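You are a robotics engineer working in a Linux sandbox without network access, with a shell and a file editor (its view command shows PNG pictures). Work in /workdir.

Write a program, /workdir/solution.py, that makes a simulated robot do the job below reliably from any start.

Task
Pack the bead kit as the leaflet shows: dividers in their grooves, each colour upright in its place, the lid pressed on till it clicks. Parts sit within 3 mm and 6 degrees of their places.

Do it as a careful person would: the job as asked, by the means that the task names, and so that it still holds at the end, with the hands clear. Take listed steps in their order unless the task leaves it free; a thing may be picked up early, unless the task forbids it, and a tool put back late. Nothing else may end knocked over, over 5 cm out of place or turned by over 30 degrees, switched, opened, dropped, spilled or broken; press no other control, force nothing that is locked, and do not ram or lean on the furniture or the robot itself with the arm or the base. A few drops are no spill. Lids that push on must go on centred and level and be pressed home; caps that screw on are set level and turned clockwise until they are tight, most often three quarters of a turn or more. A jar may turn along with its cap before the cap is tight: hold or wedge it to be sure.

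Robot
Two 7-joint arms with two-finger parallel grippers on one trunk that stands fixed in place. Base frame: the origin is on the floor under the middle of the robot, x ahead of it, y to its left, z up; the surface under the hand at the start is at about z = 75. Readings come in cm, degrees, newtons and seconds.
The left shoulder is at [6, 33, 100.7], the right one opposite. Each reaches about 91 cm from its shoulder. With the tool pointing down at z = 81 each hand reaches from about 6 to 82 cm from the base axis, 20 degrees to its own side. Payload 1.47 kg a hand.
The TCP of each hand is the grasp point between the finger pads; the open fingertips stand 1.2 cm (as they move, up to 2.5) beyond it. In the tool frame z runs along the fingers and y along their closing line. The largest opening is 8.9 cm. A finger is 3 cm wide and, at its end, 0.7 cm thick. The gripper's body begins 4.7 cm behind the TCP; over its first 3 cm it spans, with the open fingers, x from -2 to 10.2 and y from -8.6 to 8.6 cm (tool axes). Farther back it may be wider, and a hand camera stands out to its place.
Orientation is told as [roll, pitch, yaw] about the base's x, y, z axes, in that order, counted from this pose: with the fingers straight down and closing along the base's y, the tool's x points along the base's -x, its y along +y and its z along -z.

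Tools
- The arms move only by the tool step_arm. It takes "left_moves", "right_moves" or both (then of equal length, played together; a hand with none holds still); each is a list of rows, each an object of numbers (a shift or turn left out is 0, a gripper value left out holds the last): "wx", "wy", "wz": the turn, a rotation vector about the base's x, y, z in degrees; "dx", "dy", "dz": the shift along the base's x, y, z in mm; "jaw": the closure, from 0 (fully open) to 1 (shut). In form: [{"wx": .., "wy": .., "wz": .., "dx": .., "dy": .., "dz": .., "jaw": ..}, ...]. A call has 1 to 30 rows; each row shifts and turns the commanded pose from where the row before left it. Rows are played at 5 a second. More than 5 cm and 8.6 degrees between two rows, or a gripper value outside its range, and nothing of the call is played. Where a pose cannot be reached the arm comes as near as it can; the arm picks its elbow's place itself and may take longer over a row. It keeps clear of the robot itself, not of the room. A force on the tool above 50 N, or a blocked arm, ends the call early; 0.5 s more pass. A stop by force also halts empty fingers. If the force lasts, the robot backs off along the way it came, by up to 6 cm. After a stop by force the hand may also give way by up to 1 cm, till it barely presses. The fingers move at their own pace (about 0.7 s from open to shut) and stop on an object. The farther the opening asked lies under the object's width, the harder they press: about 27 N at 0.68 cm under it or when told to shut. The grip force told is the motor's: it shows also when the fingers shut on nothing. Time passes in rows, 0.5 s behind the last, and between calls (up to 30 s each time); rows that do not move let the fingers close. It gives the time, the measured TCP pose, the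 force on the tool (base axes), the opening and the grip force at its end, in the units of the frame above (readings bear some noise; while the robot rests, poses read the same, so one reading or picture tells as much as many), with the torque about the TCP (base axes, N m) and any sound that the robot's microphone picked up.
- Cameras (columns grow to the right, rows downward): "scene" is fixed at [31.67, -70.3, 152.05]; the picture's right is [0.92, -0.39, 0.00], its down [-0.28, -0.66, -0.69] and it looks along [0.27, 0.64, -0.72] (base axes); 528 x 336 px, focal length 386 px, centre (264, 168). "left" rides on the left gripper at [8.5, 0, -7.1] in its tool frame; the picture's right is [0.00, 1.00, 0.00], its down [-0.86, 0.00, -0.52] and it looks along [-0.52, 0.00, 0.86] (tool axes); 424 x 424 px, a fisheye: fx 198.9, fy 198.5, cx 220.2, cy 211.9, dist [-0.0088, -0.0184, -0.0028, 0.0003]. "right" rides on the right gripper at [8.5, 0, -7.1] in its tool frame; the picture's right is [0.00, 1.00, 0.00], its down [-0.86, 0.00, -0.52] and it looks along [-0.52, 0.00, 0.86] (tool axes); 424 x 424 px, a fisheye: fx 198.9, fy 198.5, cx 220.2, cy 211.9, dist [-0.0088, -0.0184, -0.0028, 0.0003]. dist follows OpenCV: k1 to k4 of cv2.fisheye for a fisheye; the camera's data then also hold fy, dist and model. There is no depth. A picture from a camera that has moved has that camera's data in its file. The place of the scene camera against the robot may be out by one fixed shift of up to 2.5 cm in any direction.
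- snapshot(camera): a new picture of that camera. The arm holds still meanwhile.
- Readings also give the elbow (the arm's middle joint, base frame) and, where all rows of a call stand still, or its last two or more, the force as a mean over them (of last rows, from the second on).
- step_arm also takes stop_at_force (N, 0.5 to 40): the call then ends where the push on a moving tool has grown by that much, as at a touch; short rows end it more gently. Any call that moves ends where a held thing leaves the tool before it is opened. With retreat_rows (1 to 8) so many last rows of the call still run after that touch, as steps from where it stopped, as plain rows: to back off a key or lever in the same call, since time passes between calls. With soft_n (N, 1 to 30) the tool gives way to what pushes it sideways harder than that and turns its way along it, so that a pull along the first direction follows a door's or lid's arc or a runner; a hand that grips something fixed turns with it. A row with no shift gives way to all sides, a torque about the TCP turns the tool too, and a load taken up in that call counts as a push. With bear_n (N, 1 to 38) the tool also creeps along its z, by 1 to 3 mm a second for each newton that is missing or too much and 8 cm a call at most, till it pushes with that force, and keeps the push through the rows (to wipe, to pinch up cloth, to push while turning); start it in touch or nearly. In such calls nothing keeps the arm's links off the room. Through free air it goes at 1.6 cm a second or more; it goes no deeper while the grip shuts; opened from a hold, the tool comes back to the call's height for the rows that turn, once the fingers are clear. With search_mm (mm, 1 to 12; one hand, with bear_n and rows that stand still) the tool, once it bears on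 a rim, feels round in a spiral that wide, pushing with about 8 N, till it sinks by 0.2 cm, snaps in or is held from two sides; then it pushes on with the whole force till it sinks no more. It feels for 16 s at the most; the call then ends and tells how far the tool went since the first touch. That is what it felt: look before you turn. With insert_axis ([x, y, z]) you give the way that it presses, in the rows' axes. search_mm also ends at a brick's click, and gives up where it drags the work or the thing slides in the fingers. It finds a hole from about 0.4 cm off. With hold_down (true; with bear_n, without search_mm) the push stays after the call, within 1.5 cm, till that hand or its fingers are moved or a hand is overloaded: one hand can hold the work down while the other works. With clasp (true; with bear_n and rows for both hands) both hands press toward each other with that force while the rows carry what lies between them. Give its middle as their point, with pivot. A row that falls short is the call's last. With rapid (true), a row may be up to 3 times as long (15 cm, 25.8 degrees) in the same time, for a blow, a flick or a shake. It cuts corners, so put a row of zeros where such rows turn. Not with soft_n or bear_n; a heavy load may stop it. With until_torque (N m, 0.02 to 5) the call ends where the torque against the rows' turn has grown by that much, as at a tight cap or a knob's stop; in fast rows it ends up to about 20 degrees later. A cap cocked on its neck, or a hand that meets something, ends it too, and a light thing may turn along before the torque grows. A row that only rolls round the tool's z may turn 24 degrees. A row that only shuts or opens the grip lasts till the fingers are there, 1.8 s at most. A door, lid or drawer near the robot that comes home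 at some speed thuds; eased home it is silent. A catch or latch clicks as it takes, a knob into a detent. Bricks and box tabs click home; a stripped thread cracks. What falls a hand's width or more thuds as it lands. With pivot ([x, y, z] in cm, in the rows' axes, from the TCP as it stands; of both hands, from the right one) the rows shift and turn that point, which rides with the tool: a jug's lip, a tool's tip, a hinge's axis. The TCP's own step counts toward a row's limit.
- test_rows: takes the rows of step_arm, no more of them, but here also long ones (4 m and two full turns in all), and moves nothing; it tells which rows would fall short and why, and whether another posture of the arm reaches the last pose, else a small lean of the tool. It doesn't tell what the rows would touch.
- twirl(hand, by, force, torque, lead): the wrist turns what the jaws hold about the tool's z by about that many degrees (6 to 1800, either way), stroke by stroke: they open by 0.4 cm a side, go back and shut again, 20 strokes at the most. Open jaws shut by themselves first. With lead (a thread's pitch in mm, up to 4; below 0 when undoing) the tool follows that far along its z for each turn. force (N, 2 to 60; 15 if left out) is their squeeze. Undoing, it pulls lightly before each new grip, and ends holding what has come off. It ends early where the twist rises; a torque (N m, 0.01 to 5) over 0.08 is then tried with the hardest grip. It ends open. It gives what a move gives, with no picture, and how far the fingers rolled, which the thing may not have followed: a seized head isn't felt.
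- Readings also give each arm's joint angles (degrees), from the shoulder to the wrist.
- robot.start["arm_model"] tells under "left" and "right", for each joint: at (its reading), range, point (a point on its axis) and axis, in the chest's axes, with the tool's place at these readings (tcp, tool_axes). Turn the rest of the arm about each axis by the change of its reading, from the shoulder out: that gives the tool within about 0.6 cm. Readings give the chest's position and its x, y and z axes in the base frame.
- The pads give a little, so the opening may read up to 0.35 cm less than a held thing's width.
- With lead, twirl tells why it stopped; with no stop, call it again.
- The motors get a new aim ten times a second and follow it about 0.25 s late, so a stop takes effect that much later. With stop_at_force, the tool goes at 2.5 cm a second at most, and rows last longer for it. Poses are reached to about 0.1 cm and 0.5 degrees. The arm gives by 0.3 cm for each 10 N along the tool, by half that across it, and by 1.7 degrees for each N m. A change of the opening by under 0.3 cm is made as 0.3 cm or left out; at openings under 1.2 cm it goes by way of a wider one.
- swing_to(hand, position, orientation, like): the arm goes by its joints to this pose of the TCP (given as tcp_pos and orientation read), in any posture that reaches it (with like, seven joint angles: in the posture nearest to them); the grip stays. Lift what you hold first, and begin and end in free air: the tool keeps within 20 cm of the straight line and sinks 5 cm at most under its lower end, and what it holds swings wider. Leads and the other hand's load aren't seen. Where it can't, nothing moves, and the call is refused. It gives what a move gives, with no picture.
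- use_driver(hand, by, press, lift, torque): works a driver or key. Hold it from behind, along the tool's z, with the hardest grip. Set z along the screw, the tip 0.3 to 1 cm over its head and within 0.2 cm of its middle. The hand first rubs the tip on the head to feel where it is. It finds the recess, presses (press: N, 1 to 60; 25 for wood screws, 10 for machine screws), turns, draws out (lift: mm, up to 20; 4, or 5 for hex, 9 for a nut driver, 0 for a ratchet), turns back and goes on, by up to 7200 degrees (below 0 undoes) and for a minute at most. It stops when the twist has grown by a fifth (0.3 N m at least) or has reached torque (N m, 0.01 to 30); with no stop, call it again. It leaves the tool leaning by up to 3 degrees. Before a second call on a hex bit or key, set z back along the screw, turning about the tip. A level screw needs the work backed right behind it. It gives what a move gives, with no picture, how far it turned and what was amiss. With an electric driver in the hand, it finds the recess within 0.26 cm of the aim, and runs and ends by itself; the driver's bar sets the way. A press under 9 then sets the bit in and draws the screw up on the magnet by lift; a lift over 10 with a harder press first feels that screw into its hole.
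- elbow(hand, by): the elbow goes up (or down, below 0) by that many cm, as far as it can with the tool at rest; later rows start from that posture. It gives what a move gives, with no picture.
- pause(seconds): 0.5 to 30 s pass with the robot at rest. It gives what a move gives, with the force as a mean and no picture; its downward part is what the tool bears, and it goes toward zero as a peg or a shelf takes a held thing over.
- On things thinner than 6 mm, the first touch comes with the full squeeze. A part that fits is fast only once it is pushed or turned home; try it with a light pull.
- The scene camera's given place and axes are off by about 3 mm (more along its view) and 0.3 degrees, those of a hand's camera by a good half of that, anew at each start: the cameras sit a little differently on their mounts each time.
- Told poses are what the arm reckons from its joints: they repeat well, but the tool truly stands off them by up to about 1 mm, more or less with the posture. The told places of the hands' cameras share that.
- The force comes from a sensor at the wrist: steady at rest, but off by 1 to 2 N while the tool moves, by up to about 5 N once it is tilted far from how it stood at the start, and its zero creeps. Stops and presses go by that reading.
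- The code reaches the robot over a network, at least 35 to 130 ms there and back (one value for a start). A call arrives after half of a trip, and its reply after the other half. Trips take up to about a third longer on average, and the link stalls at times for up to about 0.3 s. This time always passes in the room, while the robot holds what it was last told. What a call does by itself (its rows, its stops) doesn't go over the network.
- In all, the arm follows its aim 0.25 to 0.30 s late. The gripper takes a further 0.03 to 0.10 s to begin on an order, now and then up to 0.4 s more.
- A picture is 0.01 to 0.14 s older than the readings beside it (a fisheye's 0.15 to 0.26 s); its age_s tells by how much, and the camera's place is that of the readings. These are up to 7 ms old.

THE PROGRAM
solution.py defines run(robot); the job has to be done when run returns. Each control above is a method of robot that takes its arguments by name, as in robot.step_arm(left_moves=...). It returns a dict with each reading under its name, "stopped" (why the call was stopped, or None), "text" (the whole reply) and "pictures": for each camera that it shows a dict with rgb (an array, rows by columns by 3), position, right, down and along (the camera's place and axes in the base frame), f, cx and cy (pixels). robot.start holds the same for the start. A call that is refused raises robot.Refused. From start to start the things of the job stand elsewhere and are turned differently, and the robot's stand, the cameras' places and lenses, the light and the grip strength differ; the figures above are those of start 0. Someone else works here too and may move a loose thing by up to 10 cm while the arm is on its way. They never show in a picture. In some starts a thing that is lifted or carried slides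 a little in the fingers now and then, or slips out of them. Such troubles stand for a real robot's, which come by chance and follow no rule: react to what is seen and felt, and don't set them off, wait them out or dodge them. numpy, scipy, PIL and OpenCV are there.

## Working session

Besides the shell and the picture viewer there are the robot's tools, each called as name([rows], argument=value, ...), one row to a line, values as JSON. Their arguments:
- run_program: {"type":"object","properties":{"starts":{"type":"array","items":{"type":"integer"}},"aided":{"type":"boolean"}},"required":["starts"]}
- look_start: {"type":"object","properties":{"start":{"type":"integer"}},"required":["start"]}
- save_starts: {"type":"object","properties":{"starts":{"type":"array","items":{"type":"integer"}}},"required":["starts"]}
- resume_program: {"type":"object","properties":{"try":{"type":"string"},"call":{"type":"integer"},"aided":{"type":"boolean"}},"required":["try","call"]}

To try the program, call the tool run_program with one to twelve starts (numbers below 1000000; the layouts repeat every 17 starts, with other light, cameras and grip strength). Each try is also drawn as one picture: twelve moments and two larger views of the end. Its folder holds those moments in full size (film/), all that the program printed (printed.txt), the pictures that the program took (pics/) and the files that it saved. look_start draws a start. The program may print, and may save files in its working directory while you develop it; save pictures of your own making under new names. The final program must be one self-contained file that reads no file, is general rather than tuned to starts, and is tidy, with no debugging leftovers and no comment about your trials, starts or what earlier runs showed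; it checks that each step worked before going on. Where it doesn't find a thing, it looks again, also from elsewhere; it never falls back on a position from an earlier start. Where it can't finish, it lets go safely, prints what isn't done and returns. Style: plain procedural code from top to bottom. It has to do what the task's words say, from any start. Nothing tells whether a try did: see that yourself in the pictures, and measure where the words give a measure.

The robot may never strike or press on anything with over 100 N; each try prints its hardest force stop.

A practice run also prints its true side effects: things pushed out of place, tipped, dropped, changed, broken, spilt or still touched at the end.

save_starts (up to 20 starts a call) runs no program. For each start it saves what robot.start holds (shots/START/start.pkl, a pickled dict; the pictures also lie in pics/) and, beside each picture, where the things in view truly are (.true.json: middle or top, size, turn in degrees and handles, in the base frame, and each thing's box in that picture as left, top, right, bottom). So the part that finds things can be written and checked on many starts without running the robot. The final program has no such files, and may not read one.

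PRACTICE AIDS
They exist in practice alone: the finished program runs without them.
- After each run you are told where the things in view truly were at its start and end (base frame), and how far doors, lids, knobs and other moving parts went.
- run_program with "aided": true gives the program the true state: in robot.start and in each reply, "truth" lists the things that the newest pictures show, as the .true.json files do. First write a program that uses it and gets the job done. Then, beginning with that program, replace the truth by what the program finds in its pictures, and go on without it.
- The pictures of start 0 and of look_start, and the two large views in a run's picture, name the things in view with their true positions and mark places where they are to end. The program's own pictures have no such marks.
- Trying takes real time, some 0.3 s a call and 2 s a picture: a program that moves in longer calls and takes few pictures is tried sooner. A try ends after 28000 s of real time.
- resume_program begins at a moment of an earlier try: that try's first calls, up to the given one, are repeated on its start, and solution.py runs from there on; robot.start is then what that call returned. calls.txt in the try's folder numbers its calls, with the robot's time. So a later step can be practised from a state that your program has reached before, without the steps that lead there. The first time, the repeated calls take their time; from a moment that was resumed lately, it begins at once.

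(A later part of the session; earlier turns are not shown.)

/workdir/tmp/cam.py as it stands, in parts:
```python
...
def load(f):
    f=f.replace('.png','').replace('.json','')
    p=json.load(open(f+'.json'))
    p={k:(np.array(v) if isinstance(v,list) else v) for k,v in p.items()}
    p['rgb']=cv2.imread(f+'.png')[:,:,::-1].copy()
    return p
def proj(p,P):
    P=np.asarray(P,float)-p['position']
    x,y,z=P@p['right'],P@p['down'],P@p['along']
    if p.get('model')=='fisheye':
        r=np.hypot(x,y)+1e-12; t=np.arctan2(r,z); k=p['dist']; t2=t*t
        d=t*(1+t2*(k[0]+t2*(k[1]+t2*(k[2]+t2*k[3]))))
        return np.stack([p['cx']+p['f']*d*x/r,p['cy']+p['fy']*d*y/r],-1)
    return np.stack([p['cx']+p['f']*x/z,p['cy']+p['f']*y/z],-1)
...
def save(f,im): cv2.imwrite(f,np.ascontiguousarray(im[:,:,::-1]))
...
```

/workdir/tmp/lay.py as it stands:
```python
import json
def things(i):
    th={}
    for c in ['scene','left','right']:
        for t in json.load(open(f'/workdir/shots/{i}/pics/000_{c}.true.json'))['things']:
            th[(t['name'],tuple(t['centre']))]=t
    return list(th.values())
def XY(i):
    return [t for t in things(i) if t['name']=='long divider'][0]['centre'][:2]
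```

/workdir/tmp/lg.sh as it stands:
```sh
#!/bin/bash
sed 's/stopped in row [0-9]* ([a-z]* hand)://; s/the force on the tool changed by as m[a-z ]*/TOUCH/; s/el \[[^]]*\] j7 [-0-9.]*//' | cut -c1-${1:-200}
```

```bash
cd /workdir; L=runs/007_start0/log.txt; n=$(grep -n "long pre" $L | head -1 | cut -d: -f1); head -$n $L | grep -v snap | cut -c1-220 | sed 's/F \[[^]]*\] op [0-9. ]*//'; echo; grep -B7 -A3 "held thing" runs/007_start8/log.txt | tmp/lg.sh;  for s in 4 5 14; do echo $s; grep -B5 "MOVED" runs/007_start$s/log.txt | tmp/lg.sh 130; done; grep -m1 -B8 MISSED runs/007_start11/log.txt | cut -c1-220
```

```text
73.5 -10.0 10 ['pony', 'pony', 'pony', 'pony', 'elas', 'elas', 'pony', 'pony', 'pony', 'pony']
1.0 >[45.5, 8.4, 101.9, 0.0, 0.0, 0.1] l [45.53, 8.42, 101.89] [0.0, -0.1, 0.0] el [9.3, 30.8, 130.21] j7 -148.2  
2.9 >[47.0, 26.0, 99.0, 0.0, 0.0, 0.1] l [46.98, 26.01, 99.02] [0.0, -0.1, 0.1] el [5.61, 33.91, 130.49] j7 -168.9  
5.3 >[47.0, 28.0, 97.0, 0.0, 0.0, 60.0] l [47.01, 28.01, 97.01] [0.0, 0.1, 59.8] el [5.81, 33.52, 130.49] j7 -112.5  
6.2 >[41.7, -20.3, 107.0, 0.0, -0.1, 0.0] r [41.67, -20.27, 107.01] [0.0, -0.1, 0.0] el [7.71, -45.7, 127.59] j7 -139.1  
9.0 >[47.0, -46.0, 99.0, 0.0, -0.1, 0.0] r [46.93, -45.96, 98.98] [0.0, 0.0, -0.1] el [4.71, -52.09, 123.48] j7 -164.9  
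11.4 >[47.0, -48.0, 97.0, 0.0, 0.0, -60.0] r [46.95, -47.93, 97.02] [0.0, 0.0, -60.1] el [4.71, -46.71, 127.1] j7 -116.3  
13.8 >[61.5, 12.0, 97.0, 0.0, 0.0, 30.0] l [61.51, 11.98, 97.0] [0.0, 0.2, 29.8] el [21.9, 27.39, 125.2] j7 -128.8  
16.4 >[64.0, -7.0, 92.0, 0.0, 0.0, 90.0] l [63.97, -6.98, 92.06] [0.0, -0.1, 90.0] el [29.51, 16.7, 109.08] j7 -55.9  
17.4 >[64.0, -10.0, 86.0, 0.0, 0.0, 90.0] l [63.84, -8.63, 88.77] [-0.2, -0.1, 90.0] el [29.62, 15.9, 106.69] j7 -54.7  
19.6 >[64.0, -10.0, 87.0, 0.0, 0.0, 135.0] l [63.74, -8.5, 89.78] [-0.2, 0.2, 134.9] el [29.59, 15.91, 106.88] j7 -10.4  
20.4 >[66.0, -8.0, 88.0, 0.0, 0.0, 0.0] l [63.74, -8.5, 89.78] [-0.2, 0.2, 134.8] el [29.59, 15.91, 106.88] j7 -10.4  
21.4 >[66.0, -8.0, 88.0, 0.0, 0.0, 0.0] l [63.74, -8.5, 89.77] [-0.2, 0.2, 134.8] el [29.59, 15.91, 106.88] j7 -10.4  
25.2 >[47.0, 28.0, 97.0, 0.0, 0.0, 60.0] l [44.72, 27.48, 98.71] [0.0, 0.3, -164.9] el [3.41, 35.39, 130.21] j7 26.9  
27.7 >[61.5, -32.0, 97.0, 0.0, 0.0, -30.0] r [61.46, -31.92, 97.03] [-0.1, 0.0, -30.2] el [20.91, -45.11, 123.41] j7 -125.7  
30.1 >[64.0, -13.0, 92.0, 0.0, 0.0, -90.0] r [63.9, -12.84, 92.02] [0.0, 0.0, -89.9] el [28.1, -35.71, 120.4] j7 -51.6  
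31.5 >[64.0, -10.0, 86.0, 0.0, 0.0, -90.0] r [63.9, -9.94, 86.0] [0.0, 0.0, -89.9] el [30.01, -34.5, 118.21] j7 -47.6  
33.5 >[64.0, -10.0, 87.0, 0.0, 0.0, -135.0] r [63.91, -9.92, 87.07] [0.0, 0.1, -135.2] el [29.8, -34.51, 118.5] j7 -2.6  
37.7 >[66.0, -12.0, 88.0, 0.0, 0.0, 0.0] r [65.93, -12.0, 88.12] [0.1, 0.1, 0.0] el [32.0, -37.81, 114.3] j7 -134.3  
40.6 >[73.5, -10.0, 88.0, 0.0, 0.0, -90.0] r [72.17, -10.24, 88.03] [0.2, 0.1, -77.1] el [35.02, -30.1, 106.61] j7 -64.3  
42.4 >[73.5, -10.0, 82.5, 0.0, 0.0, -90.0] r [72.18, -10.29, 82.52] [0.1, 0.0, -77.0] el [35.51, -31.79, 104.31] j7 -62.2  

91.9 >[62.0, 27.5, 87.0, 0.0, 0.0, 0.0] l [61.99, 27.51, 87.03] [-0.1, -0.1, 0.1] F [0.3, 0.2, 0.4] op 1.79 0.1   
  snap 28 short look
93.7 >[62.0, 27.5, 82.5, 0.0, 0.0, 0.0] l [61.96, 27.47, 82.47] [-0.1, -0.1, 0.1] F [0.0, 0.2, 0.5] op 1.79 0.1   
  snap 29 short pre
95.7 >[62.0, 27.5, 79.8, 0.0, 0.0, 0.0] l [62.0, 27.48, 79.77] [-0.1, -0.1, 0.1] F [0.0, 0.0, 0.7] op 1.79 0.1   
97.0 grip 0 l [61.99, 27.5, 79.78] [-0.1, -0.1, 0.1] F [0.1, 0.8, 0.6] op 0.23 24.4   
  snap 30 short gripped
98.4 >[62.0, 27.5, 85.0, 0.0, 0.0, 0.0] l [61.98, 27.45, 83.5] [-0.1, -0.2, 0.1] F [-0.1, 0.3, 0.7] op 0.0 22.6   the held thing left the tool; the comman 
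101.5 >[59.0, 7.4, 85.0, -0.1, -0.2, 0.1] l [59.03, 7.43, 84.9] [-0.1, -0.1, 0.1] F [0.0, 0.4, 0.3] op 0.0 22.9   
102.7 >[59.0, 7.4, 83.7, -0.1, -0.2, 0.1] l [59.03, 7.46, 83.64] [-0.1, -0.1, 0.1] F [0.3, 0.1, 0.2] op 0.0 22.6   
  snap 31 short over
--
133.2 >[62.0, 35.5, 87.0, 0.0, 0.0, 0.0] l [61.97, 35.63, 87.04] [-0.1, -0.1, -0.2] F [0.0, 0.3, 0.2] op 1.79 0.0   
  snap 38 short look
134.9 >[62.0, 35.5, 82.5, 0.0, 0.0, 0.0] l [61.99, 35.63, 82.36] [-0.1, -0.1, -0.2] F [0.0, 0.3, 0.3] op 1.79 0.0   
  snap 39 short pre
137.0 >[62.0, 35.5, 79.8, 0.0, 0.0, 0.0] l [61.97, 35.62, 79.71] [-0.1, -0.1, -0.2] F [0.0, 0.2, 0.2] op 1.79 0.1   
138.2 grip 0 l [61.97, 35.61, 79.71] [-0.1, -0.1, -0.2] F [0.1, -0.2, 0.4] op 0.23 25.5   
  snap 40 short gripped
140.1 >[62.0, 35.5, 85.0, 0.0, 0.0, 0.0] l [61.93, 35.65, 84.92] [-0.1, -0.1, -0.2] F [0.0, 0.2, 0.1] op 0.0 21.9   the held thing left the tool; the comman 
145.0 >[59.0, -2.4, 85.0, -0.1, -0.1, -0.2] l [58.91, -2.37, 84.93] [0.0, -0.1, -0.2] F [0.0, 0.4, 0.0] op 0.0 22.5   
146.2 >[59.0, -2.4, 83.7, -0.1, -0.1, -0.2] l [58.95, -2.31, 83.56] [0.0, -0.1, -0.2] F [-0.1, 0.2, 0.3] op 0.0 22.5   
  snap 41 short over
4
377.0 >[51.5, -31.2, 90.0, 0.0, 0.0, -29.8] r [51.46, -31.07, 89.95] [-0.2, 0.1, -29.7] F [-0.5, 0.2, -0.1] op 5.49 0.1   
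  snap 89 pack look
378.5 >[48.0, -29.2, 84.2, 0.0, 0.0, -9.8] r [47.9, -29.12, 84.19] [-0.2, 0.2, -9.7] F [-0.5, 0.4, -0.2] op 4.76 0.1   
  snap 90 pack pre
     truth pony bead pack [56.2, -30.2, 77.7] -37.0 0
MOVED
5
357.0 >[53.4, 51.2, 90.0, 0.0, 0.0, 53.4] l [53.41, 51.32, 89.98] [0.0, 0.4, 53.3] F [-0.4, -0.5, -0.1] op 5.47 0.1   
  snap 80 pack look
358.6 >[51.0, 48.0, 83.0, 0.0, 0.0, 33.4] l [51.01, 48.0, 82.99] [0.1, 0.5, 33.4] F [0.0, -0.5, -0.1] op 4.77 0.1   
  snap 81 pack pre
     truth pony bead pack [59.8, 49.7, 76.5] 120.0 0
MOVED
14
310.8 >[62.5, -40.6, 90.0, 0.0, 0.0, -40.3] r [62.57, -40.62, 89.92] [0.3, 0.3, -40.2] F [0.0, -0.2, -0.3] op 5.54 0.1   
  snap 74 pack look
312.3 >[59.5, -38.0, 84.2, 0.0, 0.0, -20.3] r [59.48, -37.99, 84.13] [0.5, 0.0, -20.3] F [-0.4, -0.3, -0.2] op 4.82 0.0   
  snap 75 pack pre
     truth elastic cord reel [56.5, -32.6, 77.7] -83.0 0
MOVED
162.5 >[47.0, 48.0, 97.0, 0.0, 0.0, 60.0] l [46.97, 48.08, 97.03] [-0.1, 0.2, 60.1] F [-0.2, 0.1, -0.2] op 1.48 0.0 el [8.19, 32.99, 130.4] j7 -141.8  
163.5 >[47.0, -28.0, 97.0, 0.0, 0.0, -60.0] r [44.73, -27.42, 98.09] [0.2, 0.1, 177.1] F [0.6, 0.2, 0.2] op 8.88 0.0 el [4.01, -37.5, 130.1] j7 18.5  
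166.6 >[75.7, -21.5, 90.0, 0.0, 0.0, -25.6] r [73.46, -20.98, 90.98] [0.0, 0.1, -148.8] F [0.6, 0.2, -0.4] op 5.48 0.0 el [30.99, -25.91, 115.3] j7 -27.3  
  snap 43 pack look
168.1 >[75.7, -21.5, 84.2, 0.0, 0.0, -5.6] r [73.42, -20.95, 85.16] [-0.1, 0.2, -128.4] F [0.5, 0.1, 0.3] op 4.8 0.1 el [31.29, -25.6, 114.61] j7 -48.2  
  snap 44 pack pre
170.5 >[75.7, -21.5, 80.8, 0.0, 0.0, -5.6] r [73.38, -20.97, 81.81] [0.0, 0.2, -128.5] F [0.5, 0.0, 0.2] op 4.8 0.1 el [31.59, -25.41, 113.8] j7 -48.4  
172.0 grip 0 r [73.39, -20.97, 81.83] [0.0, 0.2, -128.5] F [0.4, 0.0, 0.1] op 0.0 21.5 el [31.59, -25.41, 113.8] j7 -48.4  
MISSED
```

```bash
cd /workdir
grep "truth" runs/007_start14/log.txt | tail -12; cat > tmp/ds.py <<'EOF'
import pickle, glob, numpy as np
def load_run(d): 
    sn=pickle.load(open(d+'/snaps.pkl','rb'))
    for i,s in enumerate(sn): s['id']='%s#%d'%(d.split('/')[-1],i)
    return sn
RUNS=sorted(glob.glob('/workdir/runs/00[67]_start*'))
EOF
cd tmp; python3 -c "
from ds import *; from cam import *
import cv2
out=[]
for d in RUNS:
    for s in load_run(d):
        if s['tag'] in ('pack look2',):
            t=min([t for t in s['truth'] if t['size'][0]==3.2],key=lambda t:np.linalg.norm(np.subtract(t['centre'][:2],s['pos'][:2])))
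            u,v=proj(s['pic'],t['centre']).astype(int)
            im=cv2.getRectSubPix(s['pic']['rgb'],(90,90),(int(u),int(v)))
            im=cv2.resize(im,None,fx=3,fy=3,interpolation=cv2.INTER_CUBIC); cv2.putText(im,s['id'][4:]+' %d'%t['tilt'],(2,14),0,0.5,(255,255,0),1); out.append(im)
print(len(out))
while len(out)%6: out.append(out[0]*0)
save('a.png',np.vstack([np.hstack(out[i:i+6]) for i in range(0,len(out),6)]))
"
```

```text
     truth pony bead pack [51.6, -14.9, 82.5] 102.0 0
     truth short divider [54.0, 2.2, 77.6] 0.0 0
     truth elastic cord reel [51.5, 4.6, 78.1] -49.0 0
     truth pony bead pack [51.5, -0.3, 78.1] 173.0 0
     truth pony bead pack [51.6, -5.3, 78.1] -147.0 0
     truth pony bead pack [51.5, -10.3, 78.1] -115.0 0
     truth pony bead pack [51.6, -14.9, 78.1] 101.0 0
     truth bead kit lid [40.8, -4.9, 83.3] -90.0 0
     truth bead kit lid [54.1, -5.0, 82.3] -90.0 0
     truth bead kit lid [54.0, -5.0, 80.5] -90.0 0
     truth pony bead pack [51.7, -14.7, 78.1] 101.0 0
     truth bead kit lid [54.1, -4.9, 80.4] -90.0 0Traceback (most recent call last):
  File "<string>", line 8, in <module>
    t=min([t for t in s['truth'] if t['size'][0]==3.2],key=lambda t:np.linalg.norm(np.subtract(t['centre'][:2],s['pos'][:2])))
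                                    ~^^^^^^^^
KeyError: 'size'
```

View /workdir/tmp/a.png

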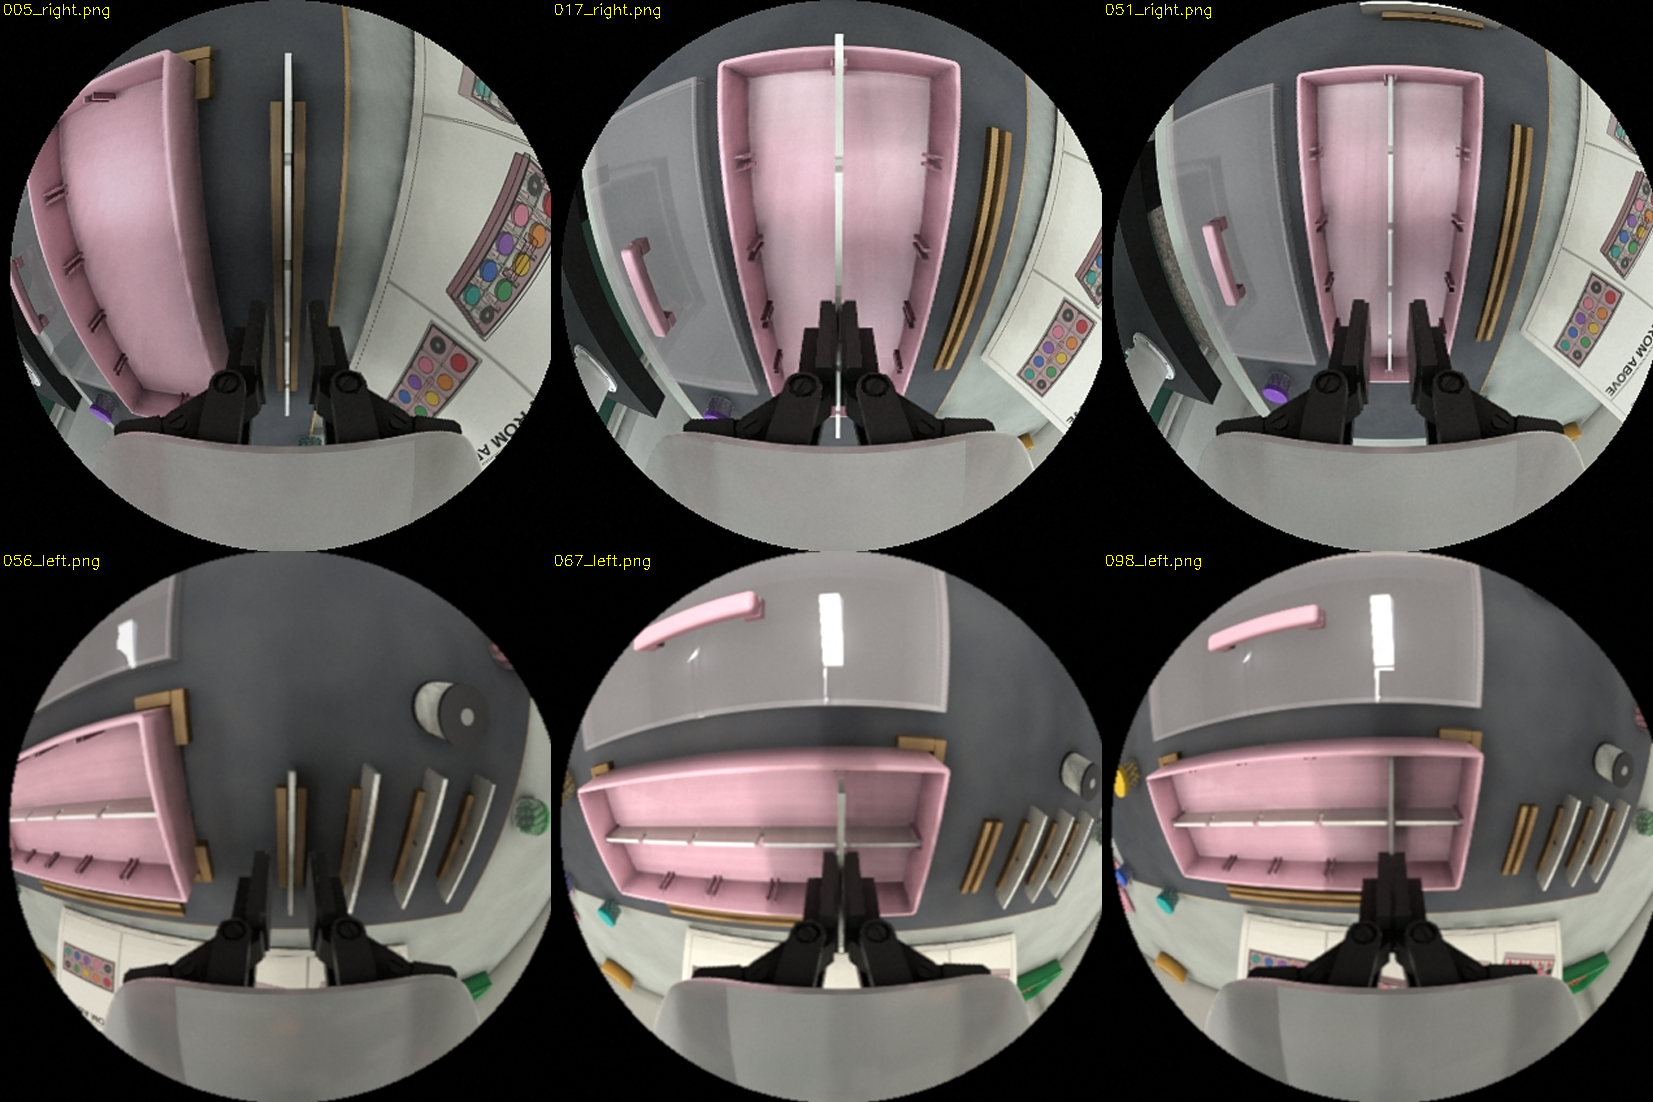

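```bash
cd /workdir/tmp; rm a.png; python3 -c "
from ds import *; from cam import *
import cv2
out=[]
for d in RUNS:
    for s in load_run(d):
        if s['tag'] in ('pack look2',):
            t=min([t for t in s['truth'] if t.get('size',[0])[0]==3.2],key=lambda t:np.linalg.norm(np.subtract(t['centre'][:2],s['pos'][:2])))
            u,v=proj(s['pic'],t['centre']).astype(int)
            im=cv2.getRectSubPix(s['pic']['rgb'],(80,80),(int(u),int(v)))
            im=cv2.resize(im,None,fx=3,fy=3,interpolation=cv2.INTER_CUBIC); cv2.putText(im,s['id'][4:]+' %d'%t['tilt'],(2,14),0,0.5,(255,255,0),1); out.append(im)
print(len(out))
while len(out)%6: out.append(out[0]*0)
save('a.png',np.vstack([np.hstack(out[i:i+6]) for i in range(0,len(out),6)]))
"
```

```text
18
```

View /workdir/tmp/a.png

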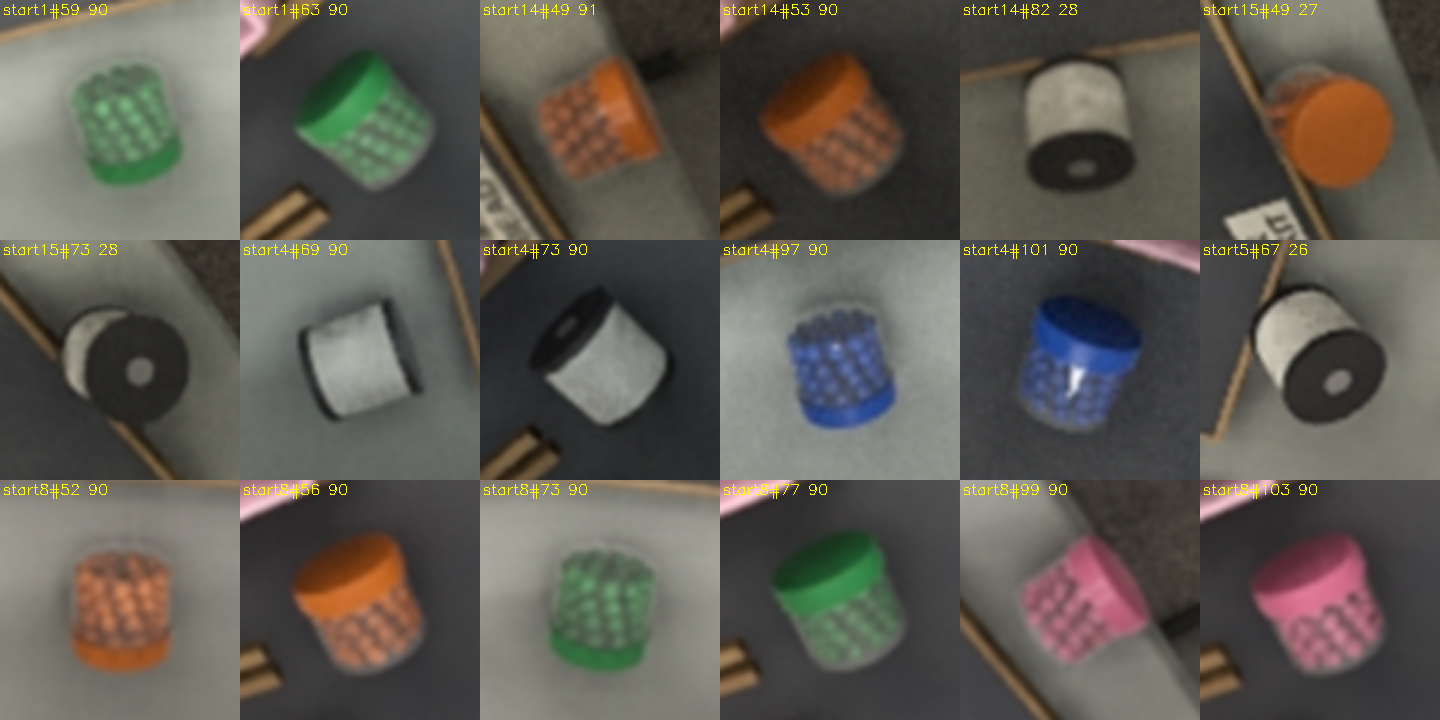

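```bash
cd /workdir/tmp; cat > slip.py <<'EOF'
from ds import *; from cam import *
import sys
from scipy.spatial.transform import Rotation as Rot
for d in (sys.argv[1:] or RUNS):
    prev=None
    for s in load_run(d):
        if s['cam']=='scene' or s['pos'] is None: continue
        w=s['tag'].split()
        if w[-1] not in ('gripped','held','over','pre'): prev=None; continue
        c=[t for t in s['truth'] if 'size' in t]
        t=min(c,key=lambda t:np.linalg.norm(np.subtract(t['centre'],np.subtract(s['pos'],[0,0,2.5]))))
        rel=Rot.from_euler('xyz',s['ori'],degrees=True).inv().apply(np.subtract(t['centre'],s['pos']))
        if w[-1]=='pre':
            prev=None
            if w[0]=='pack': prev=np.array([0,0,-3.06])
            continue
        if prev is not None and (np.linalg.norm(rel-prev)>0.2 or (t['tilt']>0 and w[0] not in('flip','lying'))): print(s['id'],s['tag'],t['name'],prev.round(2),rel.round(2),t['tilt'],s['op'])
        prev=rel
EOF
python3 slip.py | grep -v "start0\|start11"
```

```text
006_start1#20 long held long divider [ 0.11 -0.05 -2.63] [ 0.06 -0.04 -2.63] 1 0.23
006_start1#26 short over short divider [-0.03  0.05 -2.56] [-0.01  0.04 -2.8 ] 0 0.23
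006_start1#82 pack over elastic cord reel [ 0.12  0.05 -3.02] [ 0.14 -0.05 -2.96] 1 3.19
007_start14#20 long held long divider [ 0.06  0.07 -2.56] [ 0.02  0.01 -2.56] 1 0.25
007_start14#103 pack over pony bead pack [-0.1  -0.12 -2.98] [-0.07 -0.07 -2.97] 1 3.2
007_start15#59 pack held pony bead pack [ 0.    0.   -3.06] [-0.08 -0.08 -3.8 ] 0 3.15
007_start15#70 pack over elastic cord reel [ 0.1   0.01 -3.02] [ 0.08  0.03 -2.97] 1 3.21
007_start15#88 pack held pony bead pack [ 0.    0.   -3.06] [ 0.2  -0.07 -3.02] 0 3.12
007_start4#20 long held long divider [ 0.16 -0.01 -2.73] [ 0.12  0.02 -2.74] 1 0.25
007_start4#50 pack held pony bead pack [ 0.    0.   -3.06] [-0.01 -0.01 -2.93] 1 3.16
007_start8#20 long held long divider [ 0.04  0.06 -2.52] [-0.02  0.05 -2.46] 1 0.23
007_start8#31 short over long divider [ 0.01 -0.1  -2.58] [-0.04 -2.45 -6.04] 0 0.0
007_start8#41 short over short divider [ 0.03 -0.11 -2.51] [-0.08  4.91 -5.96] 0 0.0
```

```bash
cd /workdir
cd tmp; cat > col.py <<'EOF'
from ds import *; from cam import *; from lay import *
names='red orange yellow green reelA reelB pink purple blue teal'.split()
def px(p,P):
    uv=proj(p,P); 
    ok=(np.hypot(uv[:,0]-212,uv[:,1]-212)<195)&(uv[:,1]<235) if p.get('model') else (uv[:,0]>0)&(uv[:,0]<527)&(uv[:,1]>0)&(uv[:,1]<335)
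    if ok.mean()<0.9: return None
    uv=uv[ok].round().astype(int); return np.median(p['rgb'][uv[:,1],uv[:,0]],0)
g=np.array([[a,b,0] for a in (-.7,0,.7) for b in (-.7,0,.7)])
import pickle
rows={}
for i in range(17):
    s=pickle.load(open(f'../shots/{i}/start.pkl','rb')); X,Y=XY(i)
    th=[t for t in things(i) if t['size'][0]==3.2]
    for c in ('left','right'):
        p=s['pictures'][c]
        mat=px(p,np.array([[X-16,Y+y,76.2] for y in np.linspace(-10,10,15)]))
        if mat is None: continue
        box=px(p,np.array([[X-12,Y+y,76.6] for y in np.linspace(-5,5,15)]))
        rows.setdefault('mat',[]).append(mat)
        w=mat/mat.mean()
        if box is not None: rows.setdefault('box',[]).append(box/w); rows.setdefault('boxraw',[]).append(box)
        for n,t in zip(names,th):
            if t['tilt']==0:
                v=px(p,g+t['centre']+[0,0,1.5])
                if v is not None: rows.setdefault(n,[]).append(v/w); rows.setdefault(n+'raw',[]).append(v)
import cv2
for n,v in rows.items():
    v=np.array(v,np.float32); h=cv2.cvtColor(v[None]/255,cv2.COLOR_RGB2HSV)[0]
    h[:,0]=np.where(h[:,0]>300,h[:,0]-360,h[:,0])
    print('%-10s'%n,len(v),np.median(v,0).round(),'H',np.percentile(h[:,0],[0,10,50,90,100]).round(),'S',np.percentile(h[:,1],[0,50,100]).round(2),'V',np.percentile(h[:,2],[0,50,100]).round(2))
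print(np.array(rows['mat']).astype(int).tolist())
EOF
python3 col.py
```

```text
mat        33 [64. 64. 66.] H [-45.   0. 200. 240. 260.] S [0.01 0.06 0.19] V [0.18 0.26 0.33]
box        32 [222. 175. 184.] H [-17. -14. -10.  -2.   3.] S [0.15 0.21 0.25] V [0.65 0.87 1.03]
boxraw     32 [222. 174. 185.] H [-52. -32. -12.  -4.   4.] S [0.15 0.21 0.27] V [0.67 0.87 1.  ]
red        20 [190.  65.  68.] H [-3. -2. -2. -0.  2.] S [0.52 0.66 0.74] V [0.55 0.75 0.93]
redraw     20 [188.  66.  71.] H [-5. -5. -1.  0.  1.] S [0.53 0.66 0.73] V [0.58 0.74 0.93]
orange     20 [206. 118.  55.] H [24. 25. 26. 27. 29.] S [0.49 0.75 0.79] V [0.6  0.81 0.99]
orangeraw  20 [202. 118.  56.] H [23. 24. 25. 27. 28.] S [0.5  0.73 0.77] V [0.62 0.79 1.  ]
reelA      29 [78. 79. 75.] H [ 25.  31.  71. 108. 153.] S [0.01 0.05 0.15] V [0.19 0.31 0.44]
reelAraw   29 [76. 79. 79.] H [  0.  19.  60. 221. 240.] S [0.   0.05 0.19] V [0.2  0.31 0.45]
reelB      17 [65. 64. 62.] H [  0.  21.  60.  93. 122.] S [0.   0.04 0.08] V [0.15 0.26 0.33]
reelBraw   17 [65. 64. 65.] H [-60.   9.  60. 226. 240.] S [0.01 0.05 0.16] V [0.16 0.26 0.33]
pink       17 [213. 116. 144.] H [-20. -19. -17. -14. -13.] S [0.36 0.45 0.47] V [0.57 0.84 0.98]
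pinkraw    17 [211. 115. 147.] H [-31. -25. -17. -14. -10.] S [0.34 0.45 0.49] V [0.59 0.83 1.  ]
purple     29 [141.  91. 183.] H [266. 268. 271. 274. 275.] S [0.41 0.49 0.53] V [0.55 0.72 0.92]
purpleraw  29 [134.  90. 182.] H [261. 265. 271. 274. 276.] S [0.42 0.51 0.56] V [0.54 0.71 0.94]
blue       21 [ 66. 102. 181.] H [220. 220. 222. 223. 224.] S [0.52 0.64 0.7 ] V [0.56 0.71 0.81]
blueraw    21 [ 64. 100. 183.] H [221. 221. 222. 224. 225.] S [0.51 0.63 0.73] V [0.54 0.72 0.86]
yellow     19 [225. 189.  60.] H [45. 46. 47. 49. 52.] S [0.67 0.73 0.77] V [0.66 0.88 1.03]
yellowraw  19 [223. 185.  61.] H [43. 44. 47. 50. 51.] S [0.65 0.72 0.77] V [0.68 0.87 1.  ]
green      19 [ 60. 126.  73.] H [126. 129. 132. 134. 134.] S [0.44 0.53 0.6 ] V [0.35 0.49 0.7 ]
greenraw   19 [ 59. 123.  76.] H [125. 125. 133. 138. 140.] S [0.46 0.54 0.59] V [0.35 0.48 0.69]
teal       2 [ 57. 143. 133.] H [172. 172. 173. 175. 175.] S [0.52 0.61 0.71] V [0.51 0.56 0.61]
tealraw    2 [ 54. 142. 138.] H [173. 174. 177. 179. 180.] S [0.55 0.63 0.7 ] V [0.5  0.56 0.62]
[[68, 73, 84], [62, 65, 72], [81, 79, 79], [68, 69, 71], [62, 63, 62], [66, 68, 69], [58, 61, 68], [56, 55, 60], [51, 52, 56], [61, 63, 64], [60, 57, 56], [52, 50, 51], [59, 57, 56], [56, 55, 55], [80, 79, 82], [74, 71, 70], [72, 68, 69], [56, 52, 55], [64, 64, 66], [68, 68, 69], [75, 75, 80], [68, 69, 76], [66, 68, 68], [64, 63, 62], [68, 70, 72], [64, 69, 72], [67, 66, 66], [58, 55, 51], [46, 44, 43], [58, 56, 53], [63, 61, 59], [67, 66, 70], [54, 56, 61]]
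```

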